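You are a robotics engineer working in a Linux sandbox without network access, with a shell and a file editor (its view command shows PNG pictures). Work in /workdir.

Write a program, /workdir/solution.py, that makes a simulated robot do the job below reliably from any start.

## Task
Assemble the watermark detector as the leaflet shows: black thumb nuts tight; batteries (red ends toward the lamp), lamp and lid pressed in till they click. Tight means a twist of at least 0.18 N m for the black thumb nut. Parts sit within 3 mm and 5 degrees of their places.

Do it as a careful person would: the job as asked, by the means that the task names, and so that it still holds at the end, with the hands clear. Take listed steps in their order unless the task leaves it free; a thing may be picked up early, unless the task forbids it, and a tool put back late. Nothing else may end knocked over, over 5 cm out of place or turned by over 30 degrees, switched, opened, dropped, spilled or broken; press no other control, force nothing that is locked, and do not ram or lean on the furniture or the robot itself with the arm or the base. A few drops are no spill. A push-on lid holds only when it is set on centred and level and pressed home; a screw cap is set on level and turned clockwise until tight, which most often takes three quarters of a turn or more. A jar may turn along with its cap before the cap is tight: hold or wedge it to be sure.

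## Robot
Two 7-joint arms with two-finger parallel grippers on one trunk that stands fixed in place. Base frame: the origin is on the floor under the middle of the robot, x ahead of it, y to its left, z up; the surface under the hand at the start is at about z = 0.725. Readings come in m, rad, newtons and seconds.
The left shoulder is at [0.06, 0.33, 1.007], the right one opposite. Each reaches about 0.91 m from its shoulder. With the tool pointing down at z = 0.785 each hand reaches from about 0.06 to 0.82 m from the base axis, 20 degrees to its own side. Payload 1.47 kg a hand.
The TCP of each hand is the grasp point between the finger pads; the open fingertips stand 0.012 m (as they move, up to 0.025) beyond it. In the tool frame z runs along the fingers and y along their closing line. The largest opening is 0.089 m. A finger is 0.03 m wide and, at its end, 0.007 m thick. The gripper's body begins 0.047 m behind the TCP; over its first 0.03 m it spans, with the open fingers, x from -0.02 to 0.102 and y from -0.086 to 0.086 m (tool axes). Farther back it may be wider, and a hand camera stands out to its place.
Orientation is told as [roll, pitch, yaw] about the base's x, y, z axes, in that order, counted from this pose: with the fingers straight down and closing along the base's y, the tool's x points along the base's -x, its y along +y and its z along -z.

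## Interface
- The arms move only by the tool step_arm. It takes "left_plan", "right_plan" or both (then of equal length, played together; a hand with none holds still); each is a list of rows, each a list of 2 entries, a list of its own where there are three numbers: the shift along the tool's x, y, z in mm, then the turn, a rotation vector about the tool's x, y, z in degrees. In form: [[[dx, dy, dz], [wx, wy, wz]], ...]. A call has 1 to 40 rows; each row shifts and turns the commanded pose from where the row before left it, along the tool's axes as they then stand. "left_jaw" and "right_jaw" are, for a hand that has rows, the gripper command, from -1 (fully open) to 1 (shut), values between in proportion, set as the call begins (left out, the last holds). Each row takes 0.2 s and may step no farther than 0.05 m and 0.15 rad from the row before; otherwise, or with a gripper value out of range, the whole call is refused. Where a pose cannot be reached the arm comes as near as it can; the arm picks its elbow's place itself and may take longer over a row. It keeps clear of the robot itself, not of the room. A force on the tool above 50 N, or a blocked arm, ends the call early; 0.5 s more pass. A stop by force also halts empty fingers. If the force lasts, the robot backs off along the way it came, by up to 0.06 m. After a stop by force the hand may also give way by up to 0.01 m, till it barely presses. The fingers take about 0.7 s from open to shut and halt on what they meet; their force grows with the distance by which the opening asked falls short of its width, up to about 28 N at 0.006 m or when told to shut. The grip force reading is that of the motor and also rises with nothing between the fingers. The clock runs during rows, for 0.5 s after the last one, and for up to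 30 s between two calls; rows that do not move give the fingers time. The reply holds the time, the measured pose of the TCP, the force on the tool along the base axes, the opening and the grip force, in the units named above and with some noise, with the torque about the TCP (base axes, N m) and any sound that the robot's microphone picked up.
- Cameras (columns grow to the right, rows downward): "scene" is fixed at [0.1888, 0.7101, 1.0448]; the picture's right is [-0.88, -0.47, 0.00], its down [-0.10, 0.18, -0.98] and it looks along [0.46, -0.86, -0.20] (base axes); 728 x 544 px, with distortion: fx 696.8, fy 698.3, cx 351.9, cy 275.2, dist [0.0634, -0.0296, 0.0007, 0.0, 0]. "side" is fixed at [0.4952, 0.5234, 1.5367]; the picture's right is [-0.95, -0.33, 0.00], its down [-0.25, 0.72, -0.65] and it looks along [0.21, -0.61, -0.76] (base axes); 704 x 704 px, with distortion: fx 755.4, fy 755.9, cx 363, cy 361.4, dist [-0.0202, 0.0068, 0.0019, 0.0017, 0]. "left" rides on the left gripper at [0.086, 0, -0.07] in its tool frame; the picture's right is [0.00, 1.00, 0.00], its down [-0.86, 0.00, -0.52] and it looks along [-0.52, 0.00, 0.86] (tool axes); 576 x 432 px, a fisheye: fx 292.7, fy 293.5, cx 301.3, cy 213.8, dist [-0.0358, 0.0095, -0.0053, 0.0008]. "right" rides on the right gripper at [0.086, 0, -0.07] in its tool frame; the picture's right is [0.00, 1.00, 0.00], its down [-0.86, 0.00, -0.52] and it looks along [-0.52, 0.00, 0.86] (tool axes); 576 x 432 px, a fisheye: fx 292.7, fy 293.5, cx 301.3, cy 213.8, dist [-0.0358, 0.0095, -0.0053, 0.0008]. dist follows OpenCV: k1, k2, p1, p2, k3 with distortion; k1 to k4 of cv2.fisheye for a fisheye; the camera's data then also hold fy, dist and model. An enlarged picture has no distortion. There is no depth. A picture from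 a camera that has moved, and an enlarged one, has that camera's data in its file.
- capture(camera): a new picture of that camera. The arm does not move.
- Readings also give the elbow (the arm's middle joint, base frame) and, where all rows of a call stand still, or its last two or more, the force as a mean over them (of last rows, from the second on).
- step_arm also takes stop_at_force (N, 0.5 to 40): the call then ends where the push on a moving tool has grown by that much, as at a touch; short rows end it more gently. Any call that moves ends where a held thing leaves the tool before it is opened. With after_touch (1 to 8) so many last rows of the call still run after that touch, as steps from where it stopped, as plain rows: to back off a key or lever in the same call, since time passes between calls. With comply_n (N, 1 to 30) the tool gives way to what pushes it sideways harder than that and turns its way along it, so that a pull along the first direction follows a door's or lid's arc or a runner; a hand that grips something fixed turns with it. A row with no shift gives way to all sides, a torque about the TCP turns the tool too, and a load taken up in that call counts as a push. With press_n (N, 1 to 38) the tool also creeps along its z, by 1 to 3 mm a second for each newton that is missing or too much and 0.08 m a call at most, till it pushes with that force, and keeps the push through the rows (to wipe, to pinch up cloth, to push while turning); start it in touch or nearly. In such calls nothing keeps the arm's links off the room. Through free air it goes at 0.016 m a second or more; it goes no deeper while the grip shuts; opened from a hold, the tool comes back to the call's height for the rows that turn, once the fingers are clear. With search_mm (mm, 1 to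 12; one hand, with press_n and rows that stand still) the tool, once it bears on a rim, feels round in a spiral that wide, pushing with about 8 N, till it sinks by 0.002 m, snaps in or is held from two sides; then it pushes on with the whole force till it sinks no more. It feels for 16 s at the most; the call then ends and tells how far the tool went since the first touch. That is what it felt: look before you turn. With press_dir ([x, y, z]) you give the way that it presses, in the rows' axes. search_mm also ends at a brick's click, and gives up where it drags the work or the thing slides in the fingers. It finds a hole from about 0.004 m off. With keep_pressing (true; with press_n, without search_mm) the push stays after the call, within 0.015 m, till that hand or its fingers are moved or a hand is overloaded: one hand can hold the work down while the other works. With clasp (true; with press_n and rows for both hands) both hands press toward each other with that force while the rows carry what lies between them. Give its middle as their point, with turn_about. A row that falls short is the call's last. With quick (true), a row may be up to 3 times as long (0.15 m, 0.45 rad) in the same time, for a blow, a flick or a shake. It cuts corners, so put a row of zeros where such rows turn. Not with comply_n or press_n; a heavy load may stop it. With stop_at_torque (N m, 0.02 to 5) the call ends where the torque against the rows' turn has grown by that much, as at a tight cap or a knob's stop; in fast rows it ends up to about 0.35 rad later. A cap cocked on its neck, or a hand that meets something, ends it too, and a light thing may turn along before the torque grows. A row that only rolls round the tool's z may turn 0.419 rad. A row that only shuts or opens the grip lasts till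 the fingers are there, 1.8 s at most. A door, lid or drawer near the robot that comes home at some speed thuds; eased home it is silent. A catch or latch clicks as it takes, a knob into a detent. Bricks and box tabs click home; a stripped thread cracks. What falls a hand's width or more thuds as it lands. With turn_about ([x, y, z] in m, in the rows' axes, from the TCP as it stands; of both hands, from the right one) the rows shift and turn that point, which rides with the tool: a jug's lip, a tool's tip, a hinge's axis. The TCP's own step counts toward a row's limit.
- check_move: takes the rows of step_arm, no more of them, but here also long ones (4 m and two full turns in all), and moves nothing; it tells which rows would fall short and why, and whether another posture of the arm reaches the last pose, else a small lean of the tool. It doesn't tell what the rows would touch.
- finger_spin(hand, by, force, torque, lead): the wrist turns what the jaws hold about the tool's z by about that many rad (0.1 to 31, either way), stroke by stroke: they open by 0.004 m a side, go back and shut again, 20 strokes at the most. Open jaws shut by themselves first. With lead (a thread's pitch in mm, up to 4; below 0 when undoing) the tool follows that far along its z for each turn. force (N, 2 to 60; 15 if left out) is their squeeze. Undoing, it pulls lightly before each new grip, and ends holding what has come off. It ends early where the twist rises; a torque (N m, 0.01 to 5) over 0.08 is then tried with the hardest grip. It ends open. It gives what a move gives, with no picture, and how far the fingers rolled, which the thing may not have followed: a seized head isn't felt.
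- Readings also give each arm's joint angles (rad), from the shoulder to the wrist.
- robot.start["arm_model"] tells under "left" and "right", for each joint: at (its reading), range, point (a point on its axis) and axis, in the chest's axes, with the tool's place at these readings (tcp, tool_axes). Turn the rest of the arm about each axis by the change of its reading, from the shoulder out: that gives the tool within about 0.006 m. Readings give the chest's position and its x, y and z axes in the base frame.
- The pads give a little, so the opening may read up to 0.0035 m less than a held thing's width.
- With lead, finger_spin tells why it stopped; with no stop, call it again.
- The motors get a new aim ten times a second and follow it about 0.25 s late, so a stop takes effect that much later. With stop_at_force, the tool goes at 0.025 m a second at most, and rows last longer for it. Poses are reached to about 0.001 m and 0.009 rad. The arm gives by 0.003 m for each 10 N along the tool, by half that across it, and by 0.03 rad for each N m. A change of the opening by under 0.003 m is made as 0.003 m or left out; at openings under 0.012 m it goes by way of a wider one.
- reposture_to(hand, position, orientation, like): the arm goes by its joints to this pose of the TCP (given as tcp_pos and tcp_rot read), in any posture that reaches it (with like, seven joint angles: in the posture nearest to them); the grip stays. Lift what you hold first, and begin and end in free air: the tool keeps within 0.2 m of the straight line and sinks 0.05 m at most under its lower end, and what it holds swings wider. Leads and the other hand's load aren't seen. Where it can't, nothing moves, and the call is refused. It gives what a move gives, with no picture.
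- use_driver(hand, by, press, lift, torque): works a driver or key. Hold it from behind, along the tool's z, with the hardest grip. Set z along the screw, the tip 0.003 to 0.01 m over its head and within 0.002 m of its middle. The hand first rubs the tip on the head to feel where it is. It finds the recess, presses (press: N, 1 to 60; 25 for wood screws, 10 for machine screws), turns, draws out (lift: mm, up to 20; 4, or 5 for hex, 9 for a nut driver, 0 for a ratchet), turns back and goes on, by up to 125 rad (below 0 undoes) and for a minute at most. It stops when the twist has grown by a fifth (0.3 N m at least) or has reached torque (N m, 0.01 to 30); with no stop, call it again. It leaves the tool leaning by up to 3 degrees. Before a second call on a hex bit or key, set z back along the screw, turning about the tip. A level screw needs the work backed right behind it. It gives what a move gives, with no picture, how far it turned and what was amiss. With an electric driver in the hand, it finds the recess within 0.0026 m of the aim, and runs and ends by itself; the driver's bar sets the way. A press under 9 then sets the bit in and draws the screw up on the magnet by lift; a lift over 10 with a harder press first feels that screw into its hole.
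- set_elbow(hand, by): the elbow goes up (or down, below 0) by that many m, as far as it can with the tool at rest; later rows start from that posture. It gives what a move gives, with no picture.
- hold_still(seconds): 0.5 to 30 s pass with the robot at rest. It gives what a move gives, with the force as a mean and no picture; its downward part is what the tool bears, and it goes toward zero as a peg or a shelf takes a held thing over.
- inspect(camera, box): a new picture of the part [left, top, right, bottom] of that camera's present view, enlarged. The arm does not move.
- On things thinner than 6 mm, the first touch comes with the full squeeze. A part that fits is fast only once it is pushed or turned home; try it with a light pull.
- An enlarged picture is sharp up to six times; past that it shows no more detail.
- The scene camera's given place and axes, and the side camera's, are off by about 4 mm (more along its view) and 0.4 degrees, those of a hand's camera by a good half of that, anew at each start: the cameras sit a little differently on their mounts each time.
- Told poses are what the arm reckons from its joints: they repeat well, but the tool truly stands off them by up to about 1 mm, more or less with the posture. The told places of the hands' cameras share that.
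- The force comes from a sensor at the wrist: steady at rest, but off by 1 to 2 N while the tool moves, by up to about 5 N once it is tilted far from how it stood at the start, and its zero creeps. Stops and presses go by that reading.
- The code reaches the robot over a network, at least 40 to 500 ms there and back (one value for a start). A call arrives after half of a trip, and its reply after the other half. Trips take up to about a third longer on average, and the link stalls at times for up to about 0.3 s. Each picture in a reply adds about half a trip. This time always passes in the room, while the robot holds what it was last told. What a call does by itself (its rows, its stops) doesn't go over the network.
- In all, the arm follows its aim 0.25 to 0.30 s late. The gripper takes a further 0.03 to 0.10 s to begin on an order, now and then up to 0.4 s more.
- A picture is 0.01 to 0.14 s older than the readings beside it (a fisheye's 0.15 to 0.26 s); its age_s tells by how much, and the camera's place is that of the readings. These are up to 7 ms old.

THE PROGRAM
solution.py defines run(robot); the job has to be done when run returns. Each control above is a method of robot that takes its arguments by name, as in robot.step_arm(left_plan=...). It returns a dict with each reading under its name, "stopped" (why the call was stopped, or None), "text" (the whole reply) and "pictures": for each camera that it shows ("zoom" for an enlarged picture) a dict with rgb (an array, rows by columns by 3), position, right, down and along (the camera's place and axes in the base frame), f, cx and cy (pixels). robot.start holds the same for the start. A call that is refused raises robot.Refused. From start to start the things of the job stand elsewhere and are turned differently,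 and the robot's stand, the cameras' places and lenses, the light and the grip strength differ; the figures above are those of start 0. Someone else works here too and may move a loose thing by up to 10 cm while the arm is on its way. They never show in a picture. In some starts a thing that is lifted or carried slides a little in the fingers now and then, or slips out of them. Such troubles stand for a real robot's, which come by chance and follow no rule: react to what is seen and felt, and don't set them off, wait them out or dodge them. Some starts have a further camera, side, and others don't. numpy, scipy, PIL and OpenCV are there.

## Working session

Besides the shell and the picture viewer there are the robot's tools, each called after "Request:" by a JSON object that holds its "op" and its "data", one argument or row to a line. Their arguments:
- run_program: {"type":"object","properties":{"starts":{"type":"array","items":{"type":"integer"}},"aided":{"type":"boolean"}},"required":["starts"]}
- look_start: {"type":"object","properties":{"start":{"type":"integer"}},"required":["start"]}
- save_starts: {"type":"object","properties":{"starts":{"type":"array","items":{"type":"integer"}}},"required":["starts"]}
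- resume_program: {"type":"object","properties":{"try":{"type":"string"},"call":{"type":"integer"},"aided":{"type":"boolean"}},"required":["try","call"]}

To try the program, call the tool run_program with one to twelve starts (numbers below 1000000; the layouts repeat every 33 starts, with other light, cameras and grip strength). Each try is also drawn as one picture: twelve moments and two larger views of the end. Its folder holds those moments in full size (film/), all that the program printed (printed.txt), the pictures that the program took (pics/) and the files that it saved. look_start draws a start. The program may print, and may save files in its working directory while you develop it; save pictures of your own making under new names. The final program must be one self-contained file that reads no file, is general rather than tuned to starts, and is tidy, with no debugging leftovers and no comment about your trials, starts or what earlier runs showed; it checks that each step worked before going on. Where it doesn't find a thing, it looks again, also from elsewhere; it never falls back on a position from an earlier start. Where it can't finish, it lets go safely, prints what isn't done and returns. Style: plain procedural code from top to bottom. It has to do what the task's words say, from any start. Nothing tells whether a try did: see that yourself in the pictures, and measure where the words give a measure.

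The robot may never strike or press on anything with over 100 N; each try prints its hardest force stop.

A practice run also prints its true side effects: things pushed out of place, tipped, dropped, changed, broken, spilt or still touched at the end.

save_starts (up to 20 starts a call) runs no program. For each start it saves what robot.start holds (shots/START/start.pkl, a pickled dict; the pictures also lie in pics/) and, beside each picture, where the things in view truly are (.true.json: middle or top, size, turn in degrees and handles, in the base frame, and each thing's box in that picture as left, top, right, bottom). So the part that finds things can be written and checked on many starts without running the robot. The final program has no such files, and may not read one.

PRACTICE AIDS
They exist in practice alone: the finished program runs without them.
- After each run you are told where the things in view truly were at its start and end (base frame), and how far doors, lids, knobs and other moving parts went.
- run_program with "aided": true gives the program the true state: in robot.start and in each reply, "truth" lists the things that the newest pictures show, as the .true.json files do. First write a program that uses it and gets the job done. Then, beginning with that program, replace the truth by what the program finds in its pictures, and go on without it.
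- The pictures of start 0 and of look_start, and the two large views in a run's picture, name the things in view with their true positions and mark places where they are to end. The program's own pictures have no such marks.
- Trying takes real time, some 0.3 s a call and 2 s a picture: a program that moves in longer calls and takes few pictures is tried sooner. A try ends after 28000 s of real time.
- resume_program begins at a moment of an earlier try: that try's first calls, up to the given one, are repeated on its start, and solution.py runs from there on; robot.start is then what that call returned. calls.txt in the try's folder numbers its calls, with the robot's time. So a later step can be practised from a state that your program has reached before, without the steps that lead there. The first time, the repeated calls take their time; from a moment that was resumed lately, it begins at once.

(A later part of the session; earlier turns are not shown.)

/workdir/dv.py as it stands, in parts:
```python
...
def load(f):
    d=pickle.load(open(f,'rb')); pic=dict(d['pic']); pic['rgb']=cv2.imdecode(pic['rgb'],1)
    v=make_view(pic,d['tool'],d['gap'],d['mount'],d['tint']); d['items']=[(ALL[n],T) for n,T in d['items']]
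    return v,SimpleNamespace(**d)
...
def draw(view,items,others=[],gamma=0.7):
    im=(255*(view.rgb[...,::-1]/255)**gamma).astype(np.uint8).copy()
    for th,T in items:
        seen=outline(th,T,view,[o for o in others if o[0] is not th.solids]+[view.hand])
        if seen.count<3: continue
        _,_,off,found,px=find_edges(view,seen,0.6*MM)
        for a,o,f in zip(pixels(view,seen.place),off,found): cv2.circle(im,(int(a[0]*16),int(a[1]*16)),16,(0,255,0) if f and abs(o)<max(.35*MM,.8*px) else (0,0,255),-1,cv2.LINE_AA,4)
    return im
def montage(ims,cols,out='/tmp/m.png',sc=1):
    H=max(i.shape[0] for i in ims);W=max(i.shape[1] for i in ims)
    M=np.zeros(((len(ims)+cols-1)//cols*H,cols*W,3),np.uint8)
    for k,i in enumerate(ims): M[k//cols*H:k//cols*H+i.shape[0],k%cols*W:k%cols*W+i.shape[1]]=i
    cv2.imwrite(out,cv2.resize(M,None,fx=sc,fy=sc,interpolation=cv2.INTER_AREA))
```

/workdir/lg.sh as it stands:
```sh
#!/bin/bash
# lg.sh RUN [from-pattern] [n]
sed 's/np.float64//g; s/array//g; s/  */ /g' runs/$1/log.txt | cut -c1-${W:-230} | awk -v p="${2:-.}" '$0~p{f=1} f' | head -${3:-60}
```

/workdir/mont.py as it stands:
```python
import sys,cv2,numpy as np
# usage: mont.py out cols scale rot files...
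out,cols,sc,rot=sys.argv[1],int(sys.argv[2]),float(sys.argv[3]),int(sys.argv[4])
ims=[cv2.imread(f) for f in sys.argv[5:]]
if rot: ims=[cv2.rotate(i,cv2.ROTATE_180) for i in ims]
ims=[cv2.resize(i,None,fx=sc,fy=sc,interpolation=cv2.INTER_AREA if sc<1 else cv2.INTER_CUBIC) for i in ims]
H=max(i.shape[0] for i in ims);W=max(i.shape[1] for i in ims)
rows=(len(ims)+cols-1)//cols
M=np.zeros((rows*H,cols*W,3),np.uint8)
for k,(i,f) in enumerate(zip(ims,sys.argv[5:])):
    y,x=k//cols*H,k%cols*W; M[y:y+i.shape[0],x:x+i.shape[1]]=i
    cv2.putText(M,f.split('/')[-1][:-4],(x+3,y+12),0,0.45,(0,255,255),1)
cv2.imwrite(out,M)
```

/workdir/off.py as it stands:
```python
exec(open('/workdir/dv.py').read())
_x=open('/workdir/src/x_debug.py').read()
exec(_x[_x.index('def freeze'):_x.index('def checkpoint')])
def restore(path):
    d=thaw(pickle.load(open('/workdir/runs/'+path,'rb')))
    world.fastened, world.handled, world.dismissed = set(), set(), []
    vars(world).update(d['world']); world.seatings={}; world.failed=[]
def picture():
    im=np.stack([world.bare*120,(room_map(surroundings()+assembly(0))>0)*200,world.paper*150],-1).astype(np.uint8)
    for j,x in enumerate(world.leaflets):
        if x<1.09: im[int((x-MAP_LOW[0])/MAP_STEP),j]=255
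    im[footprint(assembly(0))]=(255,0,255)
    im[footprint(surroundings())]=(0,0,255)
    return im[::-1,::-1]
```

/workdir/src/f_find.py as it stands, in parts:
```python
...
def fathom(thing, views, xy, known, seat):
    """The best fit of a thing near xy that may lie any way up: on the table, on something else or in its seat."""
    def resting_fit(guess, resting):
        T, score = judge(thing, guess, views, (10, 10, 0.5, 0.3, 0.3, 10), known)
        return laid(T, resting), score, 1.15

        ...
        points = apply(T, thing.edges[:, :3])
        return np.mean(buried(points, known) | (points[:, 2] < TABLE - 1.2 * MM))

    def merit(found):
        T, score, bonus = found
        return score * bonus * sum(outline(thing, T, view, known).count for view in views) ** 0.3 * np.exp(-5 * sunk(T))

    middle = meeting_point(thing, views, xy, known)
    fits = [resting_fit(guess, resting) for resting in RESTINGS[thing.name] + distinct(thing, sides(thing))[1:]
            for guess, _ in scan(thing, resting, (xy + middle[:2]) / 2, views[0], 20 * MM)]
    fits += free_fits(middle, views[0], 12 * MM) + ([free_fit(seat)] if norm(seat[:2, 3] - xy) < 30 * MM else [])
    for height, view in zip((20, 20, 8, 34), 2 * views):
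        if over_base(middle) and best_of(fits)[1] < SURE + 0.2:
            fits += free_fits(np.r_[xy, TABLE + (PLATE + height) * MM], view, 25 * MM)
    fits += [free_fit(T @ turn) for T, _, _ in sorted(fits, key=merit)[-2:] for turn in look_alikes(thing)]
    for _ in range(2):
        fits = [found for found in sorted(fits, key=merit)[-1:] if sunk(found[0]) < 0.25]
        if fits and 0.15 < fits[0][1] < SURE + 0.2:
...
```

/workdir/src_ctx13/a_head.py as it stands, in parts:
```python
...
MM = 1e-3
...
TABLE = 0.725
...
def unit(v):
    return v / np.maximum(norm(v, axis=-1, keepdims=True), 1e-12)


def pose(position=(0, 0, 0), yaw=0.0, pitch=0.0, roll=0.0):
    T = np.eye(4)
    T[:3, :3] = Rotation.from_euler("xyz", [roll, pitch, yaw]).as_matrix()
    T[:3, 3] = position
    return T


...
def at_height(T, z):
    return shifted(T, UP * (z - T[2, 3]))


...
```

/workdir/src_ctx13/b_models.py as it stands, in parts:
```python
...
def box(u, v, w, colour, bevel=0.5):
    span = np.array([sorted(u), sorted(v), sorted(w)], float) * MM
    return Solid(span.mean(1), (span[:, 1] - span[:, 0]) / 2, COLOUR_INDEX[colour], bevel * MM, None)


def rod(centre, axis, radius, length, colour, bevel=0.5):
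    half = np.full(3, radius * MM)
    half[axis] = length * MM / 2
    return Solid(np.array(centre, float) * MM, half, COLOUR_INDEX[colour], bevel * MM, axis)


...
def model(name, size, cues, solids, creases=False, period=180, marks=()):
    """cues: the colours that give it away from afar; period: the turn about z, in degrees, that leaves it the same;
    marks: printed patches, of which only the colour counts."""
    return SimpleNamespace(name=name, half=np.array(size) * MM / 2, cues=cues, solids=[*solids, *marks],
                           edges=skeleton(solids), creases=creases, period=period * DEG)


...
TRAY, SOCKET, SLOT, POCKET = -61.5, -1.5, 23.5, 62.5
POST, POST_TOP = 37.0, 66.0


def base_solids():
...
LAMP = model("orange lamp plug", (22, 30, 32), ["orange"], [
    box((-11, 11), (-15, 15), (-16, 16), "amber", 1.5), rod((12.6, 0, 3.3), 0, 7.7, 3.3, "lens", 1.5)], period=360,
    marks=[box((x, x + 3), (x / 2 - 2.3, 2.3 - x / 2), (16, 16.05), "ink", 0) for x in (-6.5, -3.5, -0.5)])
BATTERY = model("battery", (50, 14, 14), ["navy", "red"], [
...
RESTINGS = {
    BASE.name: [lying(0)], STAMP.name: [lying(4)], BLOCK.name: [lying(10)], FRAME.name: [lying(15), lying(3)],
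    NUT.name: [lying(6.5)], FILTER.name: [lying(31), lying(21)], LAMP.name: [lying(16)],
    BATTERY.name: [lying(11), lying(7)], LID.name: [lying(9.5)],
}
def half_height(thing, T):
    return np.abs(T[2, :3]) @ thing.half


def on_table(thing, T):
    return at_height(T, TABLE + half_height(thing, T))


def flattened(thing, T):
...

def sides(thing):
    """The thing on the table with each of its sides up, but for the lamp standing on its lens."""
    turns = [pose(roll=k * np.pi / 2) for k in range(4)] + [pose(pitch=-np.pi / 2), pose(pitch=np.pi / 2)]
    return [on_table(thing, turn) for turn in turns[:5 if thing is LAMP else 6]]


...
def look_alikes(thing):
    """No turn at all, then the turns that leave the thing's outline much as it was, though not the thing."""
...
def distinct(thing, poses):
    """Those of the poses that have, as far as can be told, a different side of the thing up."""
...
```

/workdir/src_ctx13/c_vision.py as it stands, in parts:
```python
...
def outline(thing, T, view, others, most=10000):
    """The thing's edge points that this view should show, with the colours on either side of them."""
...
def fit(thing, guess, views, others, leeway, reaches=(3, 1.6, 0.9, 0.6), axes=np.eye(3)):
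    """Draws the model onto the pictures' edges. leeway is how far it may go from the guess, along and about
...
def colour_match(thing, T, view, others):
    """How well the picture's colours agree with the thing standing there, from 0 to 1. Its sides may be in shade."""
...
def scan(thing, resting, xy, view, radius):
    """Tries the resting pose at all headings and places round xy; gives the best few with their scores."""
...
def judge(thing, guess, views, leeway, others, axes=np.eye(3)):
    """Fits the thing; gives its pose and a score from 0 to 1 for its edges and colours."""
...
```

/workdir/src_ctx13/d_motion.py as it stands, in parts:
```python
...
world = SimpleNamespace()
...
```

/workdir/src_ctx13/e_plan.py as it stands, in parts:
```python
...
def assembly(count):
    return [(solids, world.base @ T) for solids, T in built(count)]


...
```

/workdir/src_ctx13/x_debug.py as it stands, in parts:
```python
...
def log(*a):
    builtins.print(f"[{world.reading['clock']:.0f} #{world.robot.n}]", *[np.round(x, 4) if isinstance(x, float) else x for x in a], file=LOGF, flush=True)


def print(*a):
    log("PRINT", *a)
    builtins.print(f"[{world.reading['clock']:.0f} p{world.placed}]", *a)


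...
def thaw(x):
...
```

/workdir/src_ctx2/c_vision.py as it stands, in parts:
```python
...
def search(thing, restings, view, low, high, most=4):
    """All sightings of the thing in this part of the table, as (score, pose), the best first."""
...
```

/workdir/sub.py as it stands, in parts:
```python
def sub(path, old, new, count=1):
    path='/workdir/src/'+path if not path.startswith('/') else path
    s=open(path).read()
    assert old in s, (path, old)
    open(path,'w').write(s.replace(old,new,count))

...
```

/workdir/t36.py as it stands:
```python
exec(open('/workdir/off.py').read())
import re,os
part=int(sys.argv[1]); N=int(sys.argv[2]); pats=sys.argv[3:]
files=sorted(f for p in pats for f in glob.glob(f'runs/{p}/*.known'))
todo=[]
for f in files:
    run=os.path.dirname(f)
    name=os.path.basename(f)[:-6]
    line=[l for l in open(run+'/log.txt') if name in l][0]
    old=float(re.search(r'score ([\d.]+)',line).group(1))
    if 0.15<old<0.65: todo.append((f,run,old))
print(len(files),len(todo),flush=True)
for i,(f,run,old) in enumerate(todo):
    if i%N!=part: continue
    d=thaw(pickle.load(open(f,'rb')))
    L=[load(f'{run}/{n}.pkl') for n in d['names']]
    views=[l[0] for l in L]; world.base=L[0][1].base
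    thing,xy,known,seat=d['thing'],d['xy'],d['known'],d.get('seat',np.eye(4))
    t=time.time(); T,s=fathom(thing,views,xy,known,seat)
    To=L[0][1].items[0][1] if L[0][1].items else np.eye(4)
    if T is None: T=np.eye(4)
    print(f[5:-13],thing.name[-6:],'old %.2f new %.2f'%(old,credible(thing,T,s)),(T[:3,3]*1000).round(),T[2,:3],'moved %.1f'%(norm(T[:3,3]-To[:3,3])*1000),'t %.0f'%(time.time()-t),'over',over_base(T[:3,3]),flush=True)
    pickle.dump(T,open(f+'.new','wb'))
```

```bash
cd /workdir && sleep 330; cat /tmp/r0.txt /tmp/r1.txt | wc -l; pgrep -f t36.py; cat /tmp/r0.txt /tmp/r1.txt | sort | awk '{for(i=1;i<=NF;i++) if($i=="old"){o=$(i+1);n=$(i+3)}; if ((o>0.45)!=(n>0.45) || (n>0.45 && n-o>0.08)) print}' | sed 's/  */ /g' | cut -c1-130
```

```text
109
17182
17184
043_start214/v048 frame old 0.42 new 0.58 [ 516. -186. 735.] [-0.29 0. 0.96] moved 0.0 t 21 over False
043_start214/v055 frame old 0.47 new 0.65 [ 516. -186. 734.] [0.28 0. 0.96] moved 0.0 t 13 over False
043_start214/v058 frame old 0.46 new 0.64 [ 509. -209. 735.] [-0.28 -0. 0.96] moved 0.0 t 19 over False
043_start214/v061 frame old 0.46 new 0.64 [ 526. -222. 735.] [-0.29 -0. 0.96] moved 0.0 t 21 over False
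043_start214/v064 frame old 0.43 new 0.60 [ 525. -203. 735.] [-0.29 -0. 0.96] moved 0.0 t 28 over False
043_start214/v071 frame old 0.43 new 0.60 [ 525. -203. 735.] [-0.29 0. 0.96] moved 0.0 t 26 over False
043_start214/v090 frame old 0.43 new 0.61 [ 525. -204. 735.] [-0.29 -0. 0.96] moved 0.0 t 25 over False
043_start214/v097 frame old 0.42 new 0.60 [ 525. -204. 735.] [-0.29 0. 0.96] moved 0.0 t 22 over False
043_start214/v116 frame old 0.39 new 0.54 [ 525. -203. 735.] [-0.29 -0. 0.96] moved 0.0 t 24 over False
043_start214/v123 frame old 0.42 new 0.59 [ 525. -204. 735.] [-0.29 -0. 0.96] moved 0.0 t 24 over False
043_start214/v149 frame old 0.42 new 0.58 [ 525. -204. 735.] [-0.29 0. 0.96] moved 0.0 t 23 over False
043_start214/v168 frame old 0.41 new 0.57 [ 525. -204. 735.] [-0.29 -0. 0.96] moved 0.0 t 21 over False
043_start214/v175 frame old 0.36 new 0.51 [ 525. -204. 735.] [-0.29 0. 0.96] moved 0.0 t 20 over False
043_start214/v194 frame old 0.42 new 0.59 [ 525. -204. 735.] [-0.29 -0. 0.96] moved 0.0 t 20 over False
043_start214/v201 frame old 0.42 new 0.59 [ 525. -204. 735.] [0.29 0. 0.96] moved 0.0 t 21 over False
046_start227/v040 plate old 0.27 new 0.88 [595. 38. 768.] [-1. 0. -0.] moved 13.8 t 23 over True
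046_start227/v045 plate old 0.22 new 0.85 [595. 38. 767.] [-1. 0.01 -0. ] moved 35.8 t 29 over True
046_start227/v049 plate old 0.16 new 0.87 [595. 38. 767.] [-1. 0. 0.] moved 18.7 t 24 over True
046_start227/v098 plate old 0.23 new 0.86 [595. 38. 767.] [-1. -0. -0.] moved 21.6 t 27 over True
046_start227/v103 plate old 0.25 new 0.83 [595. 38. 768.] [-1. -0. -0.] moved 37.3 t 23 over True
046_start227/v109 plate old 0.21 new 0.69 [595. 38. 767.] [-1. 0. 0.] moved 15.8 t 42 over True
046_start227/v154 plate old 0.28 new 0.88 [595. 38. 768.] [-1. -0. -0.] moved 22.2 t 39 over True
046_start227/v159 plate old 0.24 new 0.84 [595. 38. 768.] [-1. -0. -0.] moved 37.6 t 32 over True
046_start227/v165 plate old 0.18 new 0.48 [595. 37. 768.] [-1. 0. -0.] moved 23.1 t 80 over True
046_start227/v212 plate old 0.20 new 0.81 [595. 38. 767.] [-1. 0. 0.] moved 19.8 t 39 over True
046_start227/v217 plate old 0.25 new 0.83 [595. 38. 767.] [-1. -0.01 -0. ] moved 23.8 t 35 over True
046_start227/v223 plate old 0.21 new 0.64 [595. 38. 768.] [-1. 0. 0.] moved 19.2 t 63 over True
046_start227/v270 plate old 0.23 new 0.86 [595. 38. 767.] [-1. -0. -0.] moved 20.5 t 39 over True
046_start227/v275 plate old 0.23 new 0.83 [595. 38. 767.] [-1. 0. 0.] moved 38.3 t 34 over True
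046_start227/v328 plate old 0.24 new 0.90 [595. 38. 767.] [-1. -0. 0.] moved 19.7 t 43 over True
046_start227/v331 plate old 0.22 new 0.64 [595. 38. 768.] [-1. 0. 0.] moved 17.1 t 102 over True
046_start227/v339 plate old 0.20 new 0.64 [595. 38. 768.] [-1. 0. 0.] moved 19.2 t 105 over True
051_start17/v059 frame old 0.39 new 0.80 [616. 119. 760.] [ 0.01 -0.68 -0.74] moved 6.9 t 25 over True
051_start19/v055 frame old 0.30 new 0.64 [630. -2. 754.] [ 0.05 -0.11 -0.99] moved 8.8 t 26 over True
384 127
384 127
```

```bash
cd /workdir && sleep 240; pgrep -f t36.py; cat /tmp/r0.txt /tmp/r1.txt | grep -v '043_start214\|046_start227' | sort | sed 's/  */ /g' | awk '{for(i=1;i<=NF;i++) if($i=="old"){o=$(i+1);n=$(i+3)}; if (n>0.38) print}' | cut -c1-120; cd runs/048_start13; python3 ../../mont.py /tmp/m.png 4 0.55 1 v079_fathom.jpg v080_fathom.jpg v084_fathom.jpg v085_fathom.jpg
```

```text
17182
17184
048_start12/v061 mb nut old 0.42 new 0.42 [571. 17. 758.] [ 0.27 -0.74 0.61] moved 0.1 t 31 over True
048_start13/v079 p plug old 0.44 new 0.44 [711. 106. 736.] [1. 0. 0.] moved 0.0 t 25 over False
048_start13/v084 p plug old 0.44 new 0.44 [711. 106. 736.] [1. 0. 0.] moved 0.0 t 35 over False
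048_start13/v105 p plug old 0.44 new 0.44 [711. 106. 736.] [1. 0. 0.] moved 0.0 t 31 over False
048_start13/v110 p plug old 0.44 new 0.44 [711. 106. 736.] [1. 0. 0.] moved 0.0 t 33 over False
048_start15/v087 slide old 0.59 new 0.60 [640. -6. 776.] [0.01 0. 1. ] moved 0.0 t 111 over True
048_start18/v085 attery old 0.60 new 0.60 [666. 151. 732.] [-0. 0. 1.] moved 0.0 t 14 over False
051_start17/v059 frame old 0.39 new 0.80 [616. 119. 760.] [ 0.01 -0.68 -0.74] moved 6.9 t 25 over True
051_start19/v055 frame old 0.30 new 0.64 [630. -2. 754.] [ 0.05 -0.11 -0.99] moved 8.8 t 26 over True
051_start19/v062 frame old 0.58 new 0.58 [612. -20. 755.] [-0.07 -0.08 -0.99] moved 0.0 t 96 over True
051_start19/v077 frame old 0.59 new 0.59 [604. -20. 755.] [-0.07 -0.08 -0.99] moved 0.0 t 95 over True
384 127
384 127
```

View /tmp/m.png

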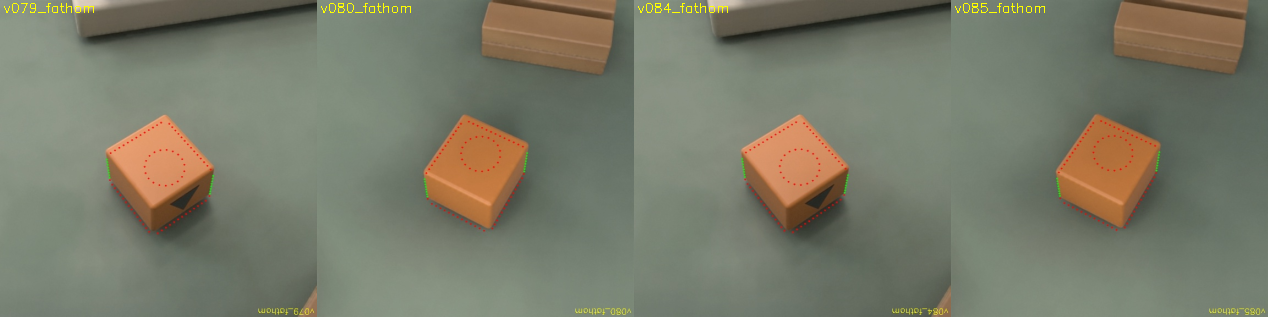

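```bash
cd /workdir && pkill -f t36.py; cat > /tmp/e.py <<'E'
from sub import sub
sub('b_models.py', '''def on_table(thing, T):
    return at_height(T, TABLE + half_height(thing, T))
''', '''def on_table(thing, T):
    on_lens = thing is LAMP and T[2, 0] < -0.9
    return at_height(T, TABLE + half_height(thing, T) + on_lens * 2 * LAMP.solids[1].half[0])
''')
sub('b_models.py', '''def sides(thing):
    """The thing on the table with each of its sides up, but for the lamp standing on its lens."""
''', '''def sides(thing, steady=True):
    """The thing on the table with each of its sides up. The lamp does not stand steady on its lens."""
''')
sub('b_models.py', 'turns[:5 if thing is LAMP else 6]', 'turns[:5 if steady and thing is LAMP else 6]')
sub('f_find.py', '''    fits = [resting_fit(guess, resting) for resting in RESTINGS[thing.name] + distinct(thing, sides(thing))[1:]
            for guess, _ in scan(''', '''    restings = RESTINGS[thing.name] + distinct(thing, sides(thing, steady=False))[1:]
    fits = [resting_fit(guess, resting) for resting in restings
            for guess, _ in scan(''')
E
PYTHONPATH=. python3 /tmp/e.py && ./build.sh && cat > t37.py <<'E'
exec(open('/workdir/off.py').read())
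import re,os
n=0
for f in sorted(glob.glob('runs/04[4-8]*/*.known')):
    run=os.path.dirname(f); name=os.path.basename(f)[:-6]
    line=[l for l in open(run+'/log.txt') if name in l][0]
    old=float(re.search(r'score ([\d.]+)',line).group(1))
    if 'lamp' not in line or old<0.3: continue
    d=thaw(pickle.load(open(f,'rb')))
    L=[load(f'{run}/{n}.pkl') for n in d['names']]
    views=[l[0] for l in L]; world.base=L[0][1].base
    t=time.time(); T,s=fathom(d['thing'],views,d['xy'],d['known'],d['seat']); To=L[0][1].items[0][1]
    print(f[5:-13],'old %.2f new %.2f'%(old,s),(T[:3,3]*1000).round(),T[2,:3],'was',To[2,:3],'t %.0f'%(time.time()-t),flush=True)
E
timeout 560 python3 t37.py
```

```text
044_start214/v002 old 0.92 new 0.92 [ 639. -142.  735.] [-0.29 -0.    0.96] was [-0.29 -0.    0.96] t 21
045_start0/v050 old 0.98 new 0.98 [ 718. -244.  740.] [0. 0. 1.] was [0. 0. 1.] t 19
045_start0/v081 old 0.72 new 0.72 [629. 168. 740.] [-0. -1. -0.] was [-0. -1. -0.] t 27
045_start1/v062 old 0.87 new 0.87 [ 709. -320.  740.] [0. 0. 1.] was [0. 0. 1.] t 18
045_start1/v089 old 0.58 new 0.66 [589. 252. 739.] [-1.  0.  0.] was [ 1. -0. -0.] t 23
045_start10/v041 old 0.84 new 0.84 [648. -67. 737.] [-0.19 -0.09  0.98] was [-0.19 -0.09  0.98] t 18
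045_start10/v068 old 0.85 new 0.85 [641. 148. 741.] [0. 0. 1.] was [0. 0. 1.] t 18
045_start11/v059 old 0.92 new 0.92 [ 669. -239.  736.] [-0.29 -0.    0.96] was [-0.29 -0.    0.96] t 16
045_start11/v093 old 0.88 new 0.88 [745.  59. 741.] [0. 0. 1.] was [0. 0. 1.] t 21
045_start2/v037 old 0.83 new 0.83 [ 675. -151.  728.] [0. 0. 1.] was [0. 0. 1.] t 18
045_start2/v065 old 0.93 new 0.93 [563. 276. 741.] [ 0.  0. -1.] was [-0.  0. -1.] t 18
045_start3/v041 old 0.96 new 0.96 [587. -77. 728.] [-0.  0.  1.] was [-0. -0.  1.] t 20
045_start3/v070 old 0.88 new 0.88 [569. 183. 741.] [0. 0. 1.] was [0. 0. 1.] t 23
045_start4/v039 old 0.97 new 0.97 [ 648. -160.  740.] [0. 0. 1.] was [0. 0. 1.] t 19
045_start4/v078 old 0.34 new 0.35 [678. 224. 743.] [ 0.03 -0.4  -0.91] was [ 0.06 -0.4  -0.91] t 24
045_start4/v160 old 0.35 new 0.35 [673. 224. 751.] [-0.02  0.48 -0.88] was [-0.02  0.48 -0.88] t 21
045_start4/v188 old 0.36 new 0.36 [656. 221. 741.] [-0.13 -0.03 -0.99] was [-0.13 -0.03 -0.99] t 24
045_start4/v218 old 0.32 new 0.32 [677. 224. 744.] [ 0.07  0.39 -0.92] was [ 0.07  0.39 -0.92] t 24
045_start5/v053 old 0.58 new 0.58 [595. -86. 737.] [-0.14 -0.12 -0.98] was [-0.14 -0.12 -0.98] t 26
045_start5/v082 old 0.89 new 0.89 [414. 134. 741.] [-0.  0.  1.] was [-0.  0.  1.] t 20
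045_start6/v036 old 0.98 new 0.98 [607. -41. 728.] [0. 0. 1.] was [ 0. -0.  1.] t 21
045_start6/v069 old 0.88 new 0.88 [621. 109. 741.] [-0. -0.  1.] was [-0. -0.  1.] t 21
045_start7/v044 old 0.92 new 0.92 [ 655. -158.  740.] [0. 0. 1.] was [0. 0. 1.] t 17
045_start7/v078 old 0.95 new 0.95 [586. 389. 741.] [ 0. -0. -1.] was [ 0.  0. -1.] t 20
045_start8/v058 old 0.97 new 0.97 [ 708. -132.  728.] [0. 0. 1.] was [0. 0. 1.] t 17
045_start8/v084 old 0.76 new 0.76 [655. 220. 736.] [1. 0. 0.] was [1. 0. 0.] t 18
045_start9/v055 old 0.96 new 0.96 [ 704. -258.  738.] [-0.22 -0.1   0.97] was [-0.22 -0.1   0.97] t 18
```

```bash
cd /workdir && cat > t38.py <<'E'
exec(open('/workdir/off.py').read())
ims=[]
for run,nm in [('048_start13','v079'),('045_start1','v089')]:
    d=thaw(pickle.load(open(f'runs/{run}/{nm}_fathom.known','rb')))
    L=[load(f'runs/{run}/{n}.pkl') for n in d['names']]
    views=[l[0] for l in L]; world.base=L[0][1].base
    T,s=fathom(LAMP,views,d['xy'],d['known'],d['seat']); print(run,s,T[:3,3]*1000,T[2,:3])
    T2,s2=judge(LAMP,T,views,(5,5,5,10,10,10),d['known']); print('  free',s2,T2[:3,3]*1000,T2[2,:3],[colour_match(LAMP,T2,v,d['known']) for v in views])
    ims+=[draw(v,[(LAMP,T)],d['known'])[::-1,::-1][140:440,140:440] for v in views]
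montage(ims,4)
E
python3 t38.py; W=190 ./lg.sh 045_start1 'v089' 14 | grep -v calib
```

```text
048_start13 0.9219891170669863 [711.15 105.77 739.3 ] [-1.  0. -0.]
  free 0.9040504303532602 [711.15 105.75 740.13] [-1.   -0.    0.01] [np.float64(0.8424532163334744), np.float64(0.965647644373046)]
045_start1 0.6633407995796163 [589.18 251.92 739.3 ] [-1.  0.  0.]
  free 0.6399321903689958 [589.14 251.97 736.97] [-1. -0.  0.] [np.float64(0.7581178104367293), np.float64(0.6487560126645746)]
[591 #338] fathom ['v089_fathom', 'v090_fathom'] orange lamp plug [582.1 230.8] score 0.5768 (([589.1, 252. , 736. ]), 'up', ([ 1., -0., -0.]), 'heading', -59)
[591 #338] FOUND orange lamp plug [589.1 252. 736. ] -59
[591 #338] way ('left', (9.37), 'w', 30, 'grip', ([ 18.6 , 0. , 31.33, -0. , -120.01, -0. ]), 'part', ([589.1, 252. , 736. ]), 'goal', (([535., -55.]), 60))
[607 #340] sight v091_sight orange lamp plug [0.86 0.86 0.58 0.58 0.58 0.58 0.58 0.86 0.58 0.68 0.61 0.41 0.26 0.21 0.23] at [588.8 252.51 736.1 ] 118 base None
[613 #345] closed tcp [569.1 276.8 754.5] F [0.0, 0.2, 0.5] T [0.01, 0.01, 0.01] gap 0.0299 gf 27.3 j7 -1.47
[628 #349] play left 12 {'stop_at_force': 4} tcp [544.3 -39. 773.3] F [-0.1, -0.1, 1.3] T [0.05, -0.08, 0.07] gap 0.0299 gf 28.0 j7 1.70 ['stopped in row 11 (left hand): the force on the too
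[628 #349] lowered True (0.035, 4, 0.003) tcp [544.3 -39. 773.3] F [-0.1, -0.1, 1.3] T [0.05, -0.08, 0.07] gap 0.0299 gf 28.0 j7 1.70 
[631 #351] way ('right', (0.26), 'w', 30, 'grip', ([ 0. , 0. , 27.67, 180.01, -0. , 0. ]), 'part', ([535.18, -54.99, 741. ]), 'goal', None)
[640 #354] sight v092_sight orange lamp plug [0.91 0.88 0.67 0.88 0.6 0.74 0.67 0.33 0.32 0.33 0.33] at [535.49 -55.1 741.1 ] 60 base None
[648 #360] closed tcp [535.1 -54.2 768.5] F [-0.2, -0.2, 0.2] T [0.04, -0.01, 0.0] gap 0.0299 gf 28.2 j7 -0.41
[656 #363] measure v093_measure orange lamp plug [0.8 0.41 0.78 0.78 0.27] at [661.82 -44.8 798.63] -86 base 0.89 held [-0.29 0.13 -0.4 -0.04 0.06 0.04] base [663.64 -46.38 725.1 -85.5 ]
[658 #365] measure v094_measure orange lamp plug [0.69 0.01 0.68 0.65 0.29] at [664.09 -44.52 778.87] -85 base 0.84 held [-0.12 -0.04 -0.44 -0.09 -0.07 0.05] base [663.68 -46.05 725.03 -85.5
```

View /tmp/m.png

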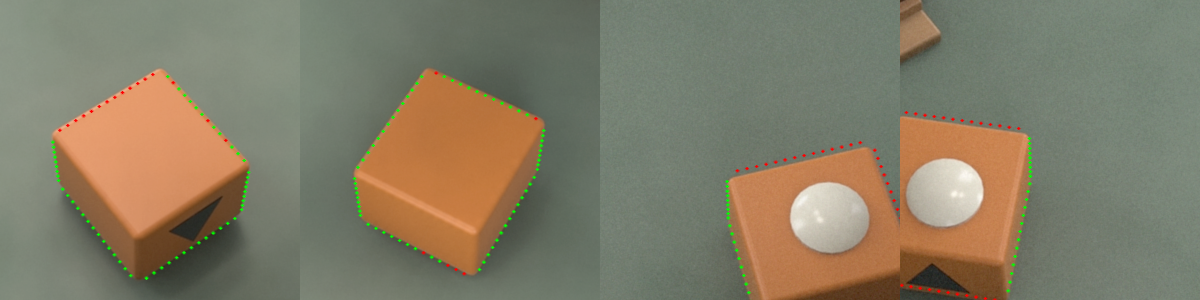

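```bash
cd /workdir && cat > t38.py <<'E'
exec(open('/workdir/off.py').read())
ims=[]
run,nm=('045_start1','v089')
d=thaw(pickle.load(open(f'runs/{run}/{nm}_fathom.known','rb')))
L=[load(f'runs/{run}/{n}.pkl') for n in d['names']]
views=[l[0] for l in L]; world.base=L[0][1].base
T0=load(f'runs/{run}/v091_sight.pkl')[1].items[0][1]
for turn in look_alikes(LAMP):
    G=on_table(LAMP,T0@turn)
    T,s=judge(LAMP,G,views,(10,10,0.5,0.3,0.3,10),d['known'])
    sh=fit(LAMP,G,views,d['known'],(10,10,0.5,0.3,0.3,10))[1]
    print(round(s,2),'share',round(sh,2),T[:3,3]*1000,T[2,:3],T[0,:3],[round(colour_match(LAMP,T,v,d['known']),2) for v in views],[outline(LAMP,T,v,d['known']).count for v in views])
T,s=judge(LAMP,on_table(LAMP,T0),views,(10,10,0.5,0.3,0.3,10),d['known'])
montage([draw(v,[(LAMP,T)],d['known'])[::-1,::-1] for v in views],2,sc=0.8)
E
python3 t38.py
```

```text
0.58 share 0.66 [589.1  252.   736.79] [ 1.  0. -0.] [-0.    0.78 -0.62] [np.float64(0.89), np.float64(0.84)] [91, 91]
0.43 share 0.64 [589.1  251.99 736.78] [ 1. -0.  0.] [-0.   -0.78  0.62] [np.float64(0.6), np.float64(0.72)] [85, 91]
0.6 share 0.95 [589.18 251.92 737.6 ] [-1. -0.  0.] [-0.    0.78  0.62] [np.float64(0.53), np.float64(0.73)] [72, 72]
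0.65 share 0.94 [589.18 251.92 737.6 ] [-1.  0. -0.] [-0.   -0.78 -0.62] [np.float64(0.75), np.float64(0.63)] [72, 72]
0.26 share 0.35 [588.72 251.99 735.93] [ 1. -0.  0.] [-0.   -0.69 -0.73] [np.float64(0.76), np.float64(0.74)] [91, 85]
0.25 share 0.35 [588.68 251.99 736.04] [ 1.  0. -0.] [-0.    0.69  0.72] [np.float64(0.64), np.float64(0.78)] [91, 91]
0.23 share 0.4 [589.36 252.   739.49] [-1. -0. -0.] [ 0.   -0.66  0.75] [np.float64(0.49), np.float64(0.68)] [72, 72]
0.24 share 0.4 [589.36 252.   739.49] [-1.  0.  0.] [ 0.    0.66 -0.75] [np.float64(0.71), np.float64(0.48)] [72, 72]
```

View /tmp/m.png

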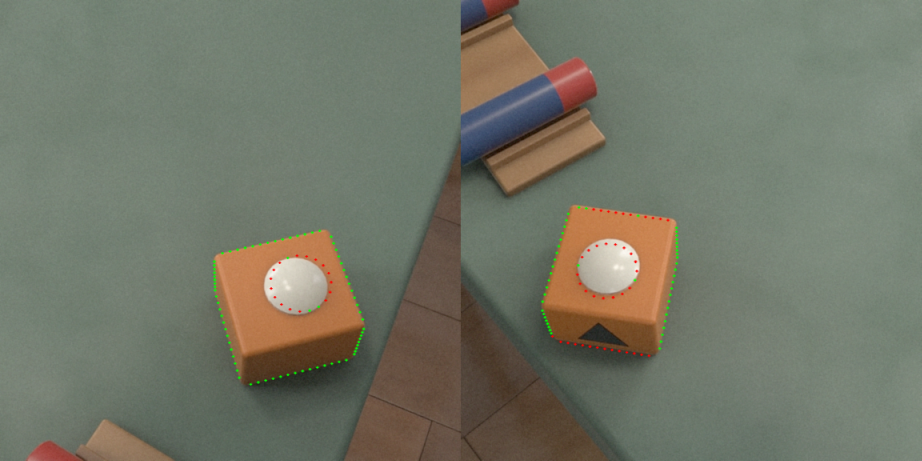

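```bash
cd /workdir && cat > t39.py <<'E'
exec(open('/workdir/off.py').read())
import re,os
cases=[]
for f in sorted(glob.glob('runs/04[0-8]*/log.txt')):
    run=os.path.dirname(f)
    for l in open(f):
        m=re.search(r'(v\d+_(sight|seat)) orange lamp',l)
        if m and 'FAILED' not in l:
            v,d=load(f'{run}/{m.group(1)}.pkl'); T=d.items[0][1]
            facing_=unit(v.camera[:3,3]-T[:3,3])@T[:3,0]
            if m.group(2)=='sight' and facing_>0.15: cases.append((v,T,facing_))
print(len(cases),np.round(sorted(c[2] for c in cases),2))
cases=sorted(cases,key=lambda c:-c[2])[:16]
def mk(z,r,x0,x1,b):
    return model("orange lamp plug", (22, 30, 32), ["orange"], [box((-11, 11), (-15, 15), (-16, 16), "amber", 1.5), rod(((x0+x1)/2, 0, z), 0, r, x1-x0, "lens", b)], period=360,
    marks=[box((x, x + 3), (x / 2 - 2.3, 2.3 - x / 2), (16, 16.05), "ink", 0) for x in (-6.5, -3.5, -0.5)])
for p in [(3.3,7.7,10.95,14.25,1.5),(2,7.7,10.95,14.25,1.5),(2,8,10.95,14.25,1.5),(2,8,9,15,3),(2.5,8,9,15,3),(3,8,9,15,3),(2,8.3,7,15,4),(2,8,7,15,4),(2.5,8,7,15,4),(2,8,10.9,12,.5),(3,8,10.9,12,.5)]:
    m=mk(*p); s=[judge(m,T,[v],(3,3,1,.5,.5,3),[])[1] for v,T,_ in cases]
    print(p,round(np.mean(s),3),np.round(s,2))
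E
python3 t39.py
```

```text
64 [0.17 0.18 0.18 0.19 0.24 0.31 0.32 0.33 0.33 0.34 0.34 0.34 0.35 0.36 0.48 0.49 0.49 0.49 0.49 0.49 0.49 0.49 0.49 0.49 0.49 0.49 0.49 0.49 0.5  0.5  0.5  0.5  0.5  0.5  0.5  0.5  0.5  0.5  0.5  0.5  0.5  0.5  0.51 0.51 0.51 0.51 0.51 0.51 0.51
 0.51 0.51 0.51 0.51 0.53 0.53 0.6  0.61 0.61 0.62 0.63 0.65 0.84 0.98 0.99]
(3.3, 7.7, 10.95, 14.25, 1.5) 0.843 [0.66 0.68 0.57 0.82 0.85 0.9  0.9  0.92 0.92 0.94 0.87 0.88 0.9  0.91 0.9  0.88]
(2, 7.7, 10.95, 14.25, 1.5) 0.79 [0.8  0.87 0.7  0.71 0.75 0.79 0.8  0.82 0.82 0.84 0.78 0.8  0.8  0.8  0.79 0.77]
(2, 8, 10.95, 14.25, 1.5) 0.774 [0.89 0.91 0.67 0.68 0.78 0.76 0.76 0.79 0.82 0.8  0.79 0.74 0.75 0.75 0.75 0.73]
(2, 8, 9, 15, 3) 0.797 [0.88 0.9  0.68 0.71 0.77 0.82 0.81 0.83 0.83 0.84 0.78 0.78 0.78 0.79 0.78 0.76]
(2.5, 8, 9, 15, 3) 0.779 [0.78 0.85 0.66 0.71 0.75 0.79 0.8  0.81 0.82 0.82 0.76 0.77 0.79 0.8  0.8  0.76]
(3, 8, 9, 15, 3) 0.793 [0.71 0.74 0.63 0.74 0.77 0.84 0.84 0.85 0.85 0.84 0.78 0.8  0.83 0.83 0.83 0.82]
(2, 8.3, 7, 15, 4) 0.772 [0.8  0.79 0.67 0.71 0.74 0.79 0.79 0.8  0.81 0.82 0.76 0.77 0.78 0.78 0.78 0.77]
(2, 8, 7, 15, 4) 0.841 [0.86 0.9  0.7  0.77 0.78 0.84 0.88 0.85 0.87 0.91 0.79 0.85 0.87 0.87 0.87 0.85]
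(2.5, 8, 7, 15, 4) 0.84 [0.76 0.8  0.68 0.78 0.81 0.87 0.88 0.89 0.89 0.91 0.85 0.85 0.87 0.88 0.87 0.85]
(2, 8, 10.9, 12, 0.5) 0.851 [0.89 0.92 0.76 0.79 0.81 0.88 0.88 0.9  0.89 0.89 0.82 0.84 0.84 0.85 0.83 0.83]
(3, 8, 10.9, 12, 0.5) 0.709 [0.62 0.52 0.74 0.65 0.71 0.74 0.73 0.77 0.76 0.76 0.72 0.72 0.71 0.74 0.73 0.72]
```

```bash
cd /workdir && cat > t39.py <<'E'
exec(open('/workdir/off.py').read())
import re,os
cases={'sight':[],'measure':[]}
for f in sorted(glob.glob('runs/04[0-8]*/log.txt')):
    run=os.path.dirname(f); seen=0
    for l in open(f):
        m=re.search(r'(v\d+_(sight|measure)) orange lamp',l)
        if m and 'FAILED' not in l:
            v,d=load(f'{run}/{m.group(1)}.pkl'); T=d.items[0][1]
            facing_=unit(v.camera[:3,3]-T[:3,3])@T[:3,0]
            if m.group(2)=='measure':
                seen+=1
                if seen!=3: continue
                world.base=d.base
                cases['measure'].append((v,T,facing_,assembly(6)))
            else: cases['sight'].append((v,T,facing_,[]))
S=sorted(cases['sight'],key=lambda c:-c[2]); M=sorted(cases['measure'],key=lambda c:-c[2])
groups={'face':S[:3],'obl':S[3:50:4],'side':S[50:80:4],'meas+':[c for c in M if c[2]>0.15][:16],'meas0':[c for c in M if -0.2<c[2]<=0.15][:8]}
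print({k:len(g) for k,g in groups.items()})
def mk(main,extra=()):
    R=lambda z,r,x0,x1,b: rod(((x0+x1)/2, 0, z), 0, r, x1-x0, "lens", b)
    return model("orange lamp plug", (22, 30, 32), ["orange"], [box((-11, 11), (-15, 15), (-16, 16), "amber", 1.5), *[R(*p) for p in main]], period=360,
    marks=[box((x, x + 3), (x / 2 - 2.3, 2.3 - x / 2), (16, 16.05), "ink", 0) for x in (-6.5, -3.5, -0.5)]+[R(*p) for p in extra])
D=(2,8,10.9,11.6,.3)
for p in [([(3.3,7.7,10.95,14.25,1.5)],),([(2,8,7,15,4)],),([(2,8,10.9,12,.5)],),([D],[(2,6,11,14,.5)]),([D],[(2,7,11,13.2,.5),(2,4.5,11,14.7,.5)]),([(2,8,6,15,4.5)],),([(2,8.2,5,15,5)],),([(2,8.6,3,15,6)],)]:
    m=mk(*p); out=[]
    for k,g in groups.items():
        r=[judge(m,T,[v],(3,3,1,.5,.5,3) if k[0]!='m' else (2,2,0.5,0.5,1,0.5),o) for v,T,_,o in g]
        out.append(f"{k} {np.mean([x[1] for x in r]):.2f} {np.mean([(inv(c[1])@x[0])[:3,3] for x,c in zip(r,g)],0)*1000}")
    print(p,'\n    ',' | '.join(out))
E
python3 t39.py
```

```text
{'face': 3, 'obl': 12, 'side': 8, 'meas+': 16, 'meas0': 0}
([(3.3, 7.7, 10.95, 14.25, 1.5)],) 
     face 0.64 [0.15 0.   0.05] | obl 0.87 [0.07 0.   0.13] | side 0.85 [-0.03 -0.    0.06] | meas+ 0.56 [ 0.   -0.01  0.  ] | meas0 nan nan
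([(2, 8, 7, 15, 4)],) 
     face 0.82 [0.12 0.   0.04] | obl 0.83 [0.06 0.   0.11] | side 0.83 [-0.04 -0.    0.05] | meas+ 0.51 [0.01 0.03 0.01] | meas0 nan nan
([(2, 8, 10.9, 12, 0.5)],) 
     face 0.85 [0.14 0.   0.04] | obl 0.82 [0.06 0.   0.12] | side 0.80 [-0.02 -0.    0.09] | meas+ 0.59 [-0.13  0.09 -0.1 ] | meas0 nan nan
([(2, 8, 10.9, 11.6, 0.3)], [(2, 6, 11, 14, 0.5)]) 
     face 0.84 [0.12 0.   0.03] | obl 0.88 [0.1  0.   0.16] | side 0.85 [-0.01  0.    0.12] | meas+ 0.58 [-0.06  0.1  -0.05] | meas0 nan nan
([(2, 8, 10.9, 11.6, 0.3)], [(2, 7, 11, 13.2, 0.5), (2, 4.5, 11, 14.7, 0.5)]) 
     face 0.85 [0.12 0.   0.03] | obl 0.90 [0.1  0.   0.16] | side 0.86 [-0.01  0.    0.12] | meas+ 0.59 [-0.06  0.1  -0.05] | meas0 nan nan
([(2, 8, 6, 15, 4.5)],) 
     face 0.83 [0.13 0.   0.04] | obl 0.84 [0.03 0.   0.08] | side 0.86 [-0.05 -0.    0.03] | meas+ 0.51 [0.01 0.04 0.01] | meas0 nan nan
([(2, 8.2, 5, 15, 5)],) 
     face 0.78 [0.14 0.   0.04] | obl 0.82 [0.04 0.   0.09] | side 0.87 [-0.05 -0.    0.03] | meas+ 0.50 [-0.01  0.05 -0.01] | meas0 nan nan
([(2, 8.6, 3, 15, 6)],) 
     face 0.71 [0.15 0.   0.05] | obl 0.81 [0.09 0.   0.15] | side 0.87 [-0.05 -0.    0.03] | meas+ 0.46 [-0.    0.02 -0.  ] | meas0 nan nan
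numpy/_core/fromnumeric.py:3860: RuntimeWarning: Mean of empty slice.
  return _methods._mean(a, axis=axis, dtype=dtype,
numpy/_core/_methods.py:144: RuntimeWarning: invalid value encountered in scalar divide
  ret = ret.dtype.type(ret / rcount)
```

```bash
cd /workdir && cat > /tmp/e.py <<'E'
from sub import sub
sub('b_models.py', '''rod((12.6, 0, 3.3), 0, 7.7, 3.3, "lens", 1.5)], period=360,
    marks=[box((x, x + 3), (x / 2 - 2.3, 2.3 - x / 2), (16, 16.05), "ink", 0) for x in (-6.5, -3.5, -0.5)])''',
'''rod((11.25, 0, 2), 0, 8, 0.7, "lens", 0.3)], period=360,
    marks=[rod((12.1, 0, 2), 0, 7, 2.2, "lens"), rod((11 + LENS / 2, 0, 2), 0, 4.5, LENS, "lens")] + [
        box((x, x + 3), (x / 2 - 2.3, 2.3 - x / 2), (16, 16.05), "ink", 0) for x in (-6.5, -3.5, -0.5)])''')
sub('b_models.py', 'POST, POST_TOP = 37.0, 66.0\n', 'POST, POST_TOP = 37.0, 66.0\nLENS = 4.0\n')
sub('b_models.py', 'on_lens * 2 * LAMP.solids[1].half[0])', 'on_lens * LENS * MM)')
sub('b_models.py', 'marks: printed patches, of which only the colour counts.', 'marks: print and round shapes, of which only the colour counts.')
E
PYTHONPATH=. python3 /tmp/e.py && ./build.sh && sed -i "s/if 'lamp' not in line or old<0.3/if 'orange lamp' not in line or old<0.4 or (old>0.8 and n%3>0 and (n:=n+1))/; s/    d=thaw/    n+=1; d=thaw/" t37.py && sed -i "s/runs\/04\[4-8\]\*/runs\/04[5-8]*/" t37.py && timeout 570 python3 t37.py
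```

```text
045_start0/v081 old 0.72 new 0.74 [629. 168. 740.] [ 0. -1.  0.] was [-0. -1. -0.] t 22
045_start1/v089 old 0.58 new 0.75 [589. 252. 736.] [1. 0. 0.] was [ 1. -0. -0.] t 20
045_start11/v093 old 0.88 new 0.90 [745.  59. 741.] [ 0. -0.  1.] was [0. 0. 1.] t 20
045_start5/v082 old 0.89 new 0.91 [414. 134. 741.] [0. 0. 1.] was [-0.  0.  1.] t 19
045_start8/v084 old 0.76 new 0.95 [655. 220. 736.] [ 1. -0.  0.] was [1. 0. 0.] t 17
048_start13/v079 old 0.44 new 0.92 [711. 106. 740.] [-1.  0.  0.] was [1. 0. 0.] t 21
048_start13/v084 old 0.44 new 0.92 [711. 106. 740.] [-1. -0.  0.] was [1. 0. 0.] t 23
048_start13/v105 old 0.44 new 0.92 [711. 106. 740.] [-1.  0. -0.] was [1. 0. 0.] t 19
048_start13/v110 old 0.44 new 0.92 [711. 106. 740.] [-1.  0.  0.] was [1. 0. 0.] t 21
048_start15/v096 old 0.76 new 0.90 [530. 222. 740.] [-0.  1.  0.] was [0. 1. 0.] t 21
048_start16/v090 old 0.87 new 0.90 [430.   8. 767.] [-0.01  0.32  0.95] was [-0.01  0.31  0.95] t 21
048_start17/v155 old 0.73 new 0.92 [584.  -0. 736.] [ 1. -0. -0.] was [ 1.  0. -0.] t 23
048_start18/v074 old 0.52 new 0.45 [495. 113. 794.] [ 0.01 -1.   -0.04] was [0.06 0.01 1.  ] t 79
048_start19/v158 old 0.75 new 0.96 [595. 249. 736.] [ 1. -0. -0.] was [1. 0. 0.] t 22
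```

```bash
cd /workdir && cat > t40.py <<'E'
exec(open('/workdir/off.py').read())
import re,os
OLD=model("orange lamp plug", (22, 30, 32), ["orange"], [
    box((-11, 11), (-15, 15), (-16, 16), "amber", 1.5), rod((12.6, 0, 3.3), 0, 7.7, 3.3, "lens", 1.5)], period=360,
    marks=[box((x, x + 3), (x / 2 - 2.3, 2.3 - x / 2), (16, 16.05), "ink", 0) for x in (-6.5, -3.5, -0.5)])
R={'sight':[],'seat':[],'rec':[]}
for f in sorted(glob.glob('runs/04[036]*/log.txt')+glob.glob('runs/03[89]*/log.txt')):
    run=os.path.dirname(f)
    for l in open(f):
        m=re.search(r'(v\d+_(sight|seat|rec)) orange lamp',l)
        if m and 'FAILED' not in l:
            v,d=load(f'{run}/{m.group(1)}.pkl'); T=d.items[0][1]; world.base=d.base
            o=assembly(6) if m.group(2)=='seat' else []
            r=[judge(M,T@turn,[v],(3,3,1,1,1,3),o)[1] for M in (OLD,LAMP) for turn in (np.eye(4),pose(yaw=np.pi))]
            if r[0]>0.45: R[m.group(2)].append((r[0],r[2],r[0]-r[1],r[2]-r[3]))
for k,r in R.items():
    r=np.array(r); print(k,len(r),'mean',r.mean(0),'min',r.min(0))
run,nm=('048_start18','v074')
d=thaw(pickle.load(open(f'runs/{run}/{nm}_fathom.known','rb')))
L=[load(f'runs/{run}/{n}.pkl') for n in d['names']]
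views=[l[0] for l in L]; world.base=L[0][1].base; T0=L[0][1].items[0][1]
print(judge(LAMP,T0,views,(5,5,5,10,10,10),d['known'])[1],T0[:3,3])
montage([draw(v,[(LAMP,T0)],d['known'])[::-1,::-1] for v in views],2,sc=0.8)
E
python3 t40.py; W=190 ./lg.sh 048_start18 'v074' 8 | grep -v calib
```

```text
sight 64 mean [0.89 0.9  0.33 0.33] min [0.83 0.85 0.13 0.16]
seat 58 mean [0.87 0.88 0.31 0.32] min [0.64 0.64 0.16 0.17]
rec 60 mean [0.87 0.9  0.35 0.35] min [0.68 0.7  0.05 0.02]
0.6761305824811443 [0.49 0.11 0.79]
[758 #342] fathom ['v074_fathom', 'v075_fathom'] orange lamp plug [442.5 149.9] score 0.5205 (([494.03, 114.01, 790.95]), 'up', ([0.06, 0.01, 1. ]), 'heading', -174)
[758 #342] FOUND orange lamp plug [494.03 114.01 790.95] -174
[758 #342] way ('left', (0.11), 'w', 30, 'grip', ([ 0. , -0. , 27.67, 0. , 180.01, -0. ]), 'part', ([494.03, 114.01, 790.95]), 'goal', None)
[794 #344] sight v076_sight orange lamp plug [0.83 0.87 0.85 0.44 0.42 0.5 0.5 0.24 0.22] at [494.68 113.93 791.59] -174 base None
[799 #347] closed tcp [495.5 113.9 819. ] F [0.1, 0.4, 0.5] T [-0.05, 0.04, 0.0] gap 0.03 gf 28.3 j7 -0.11
[806 #350] measure v077_measure orange lamp plug [0.61 0.28 0.76 0.76 0.76] at [504. 48.56 798.19] 93 base 0.91 held [-0.84 0.73 0.91 0.11 5.34 -0.11] base [503.76 52.98 725.15 92.78]
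[808 #352] measure v078_measure orange lamp plug [0.82 0.26 0.81 0.79 0.3 ] at [503.56 51.32 778.99] 93 base 0.94 held [-0.93 1.05 0.82 0.16 5.6 -0.15] base [503.53 52.84 725.09 92.78]
```

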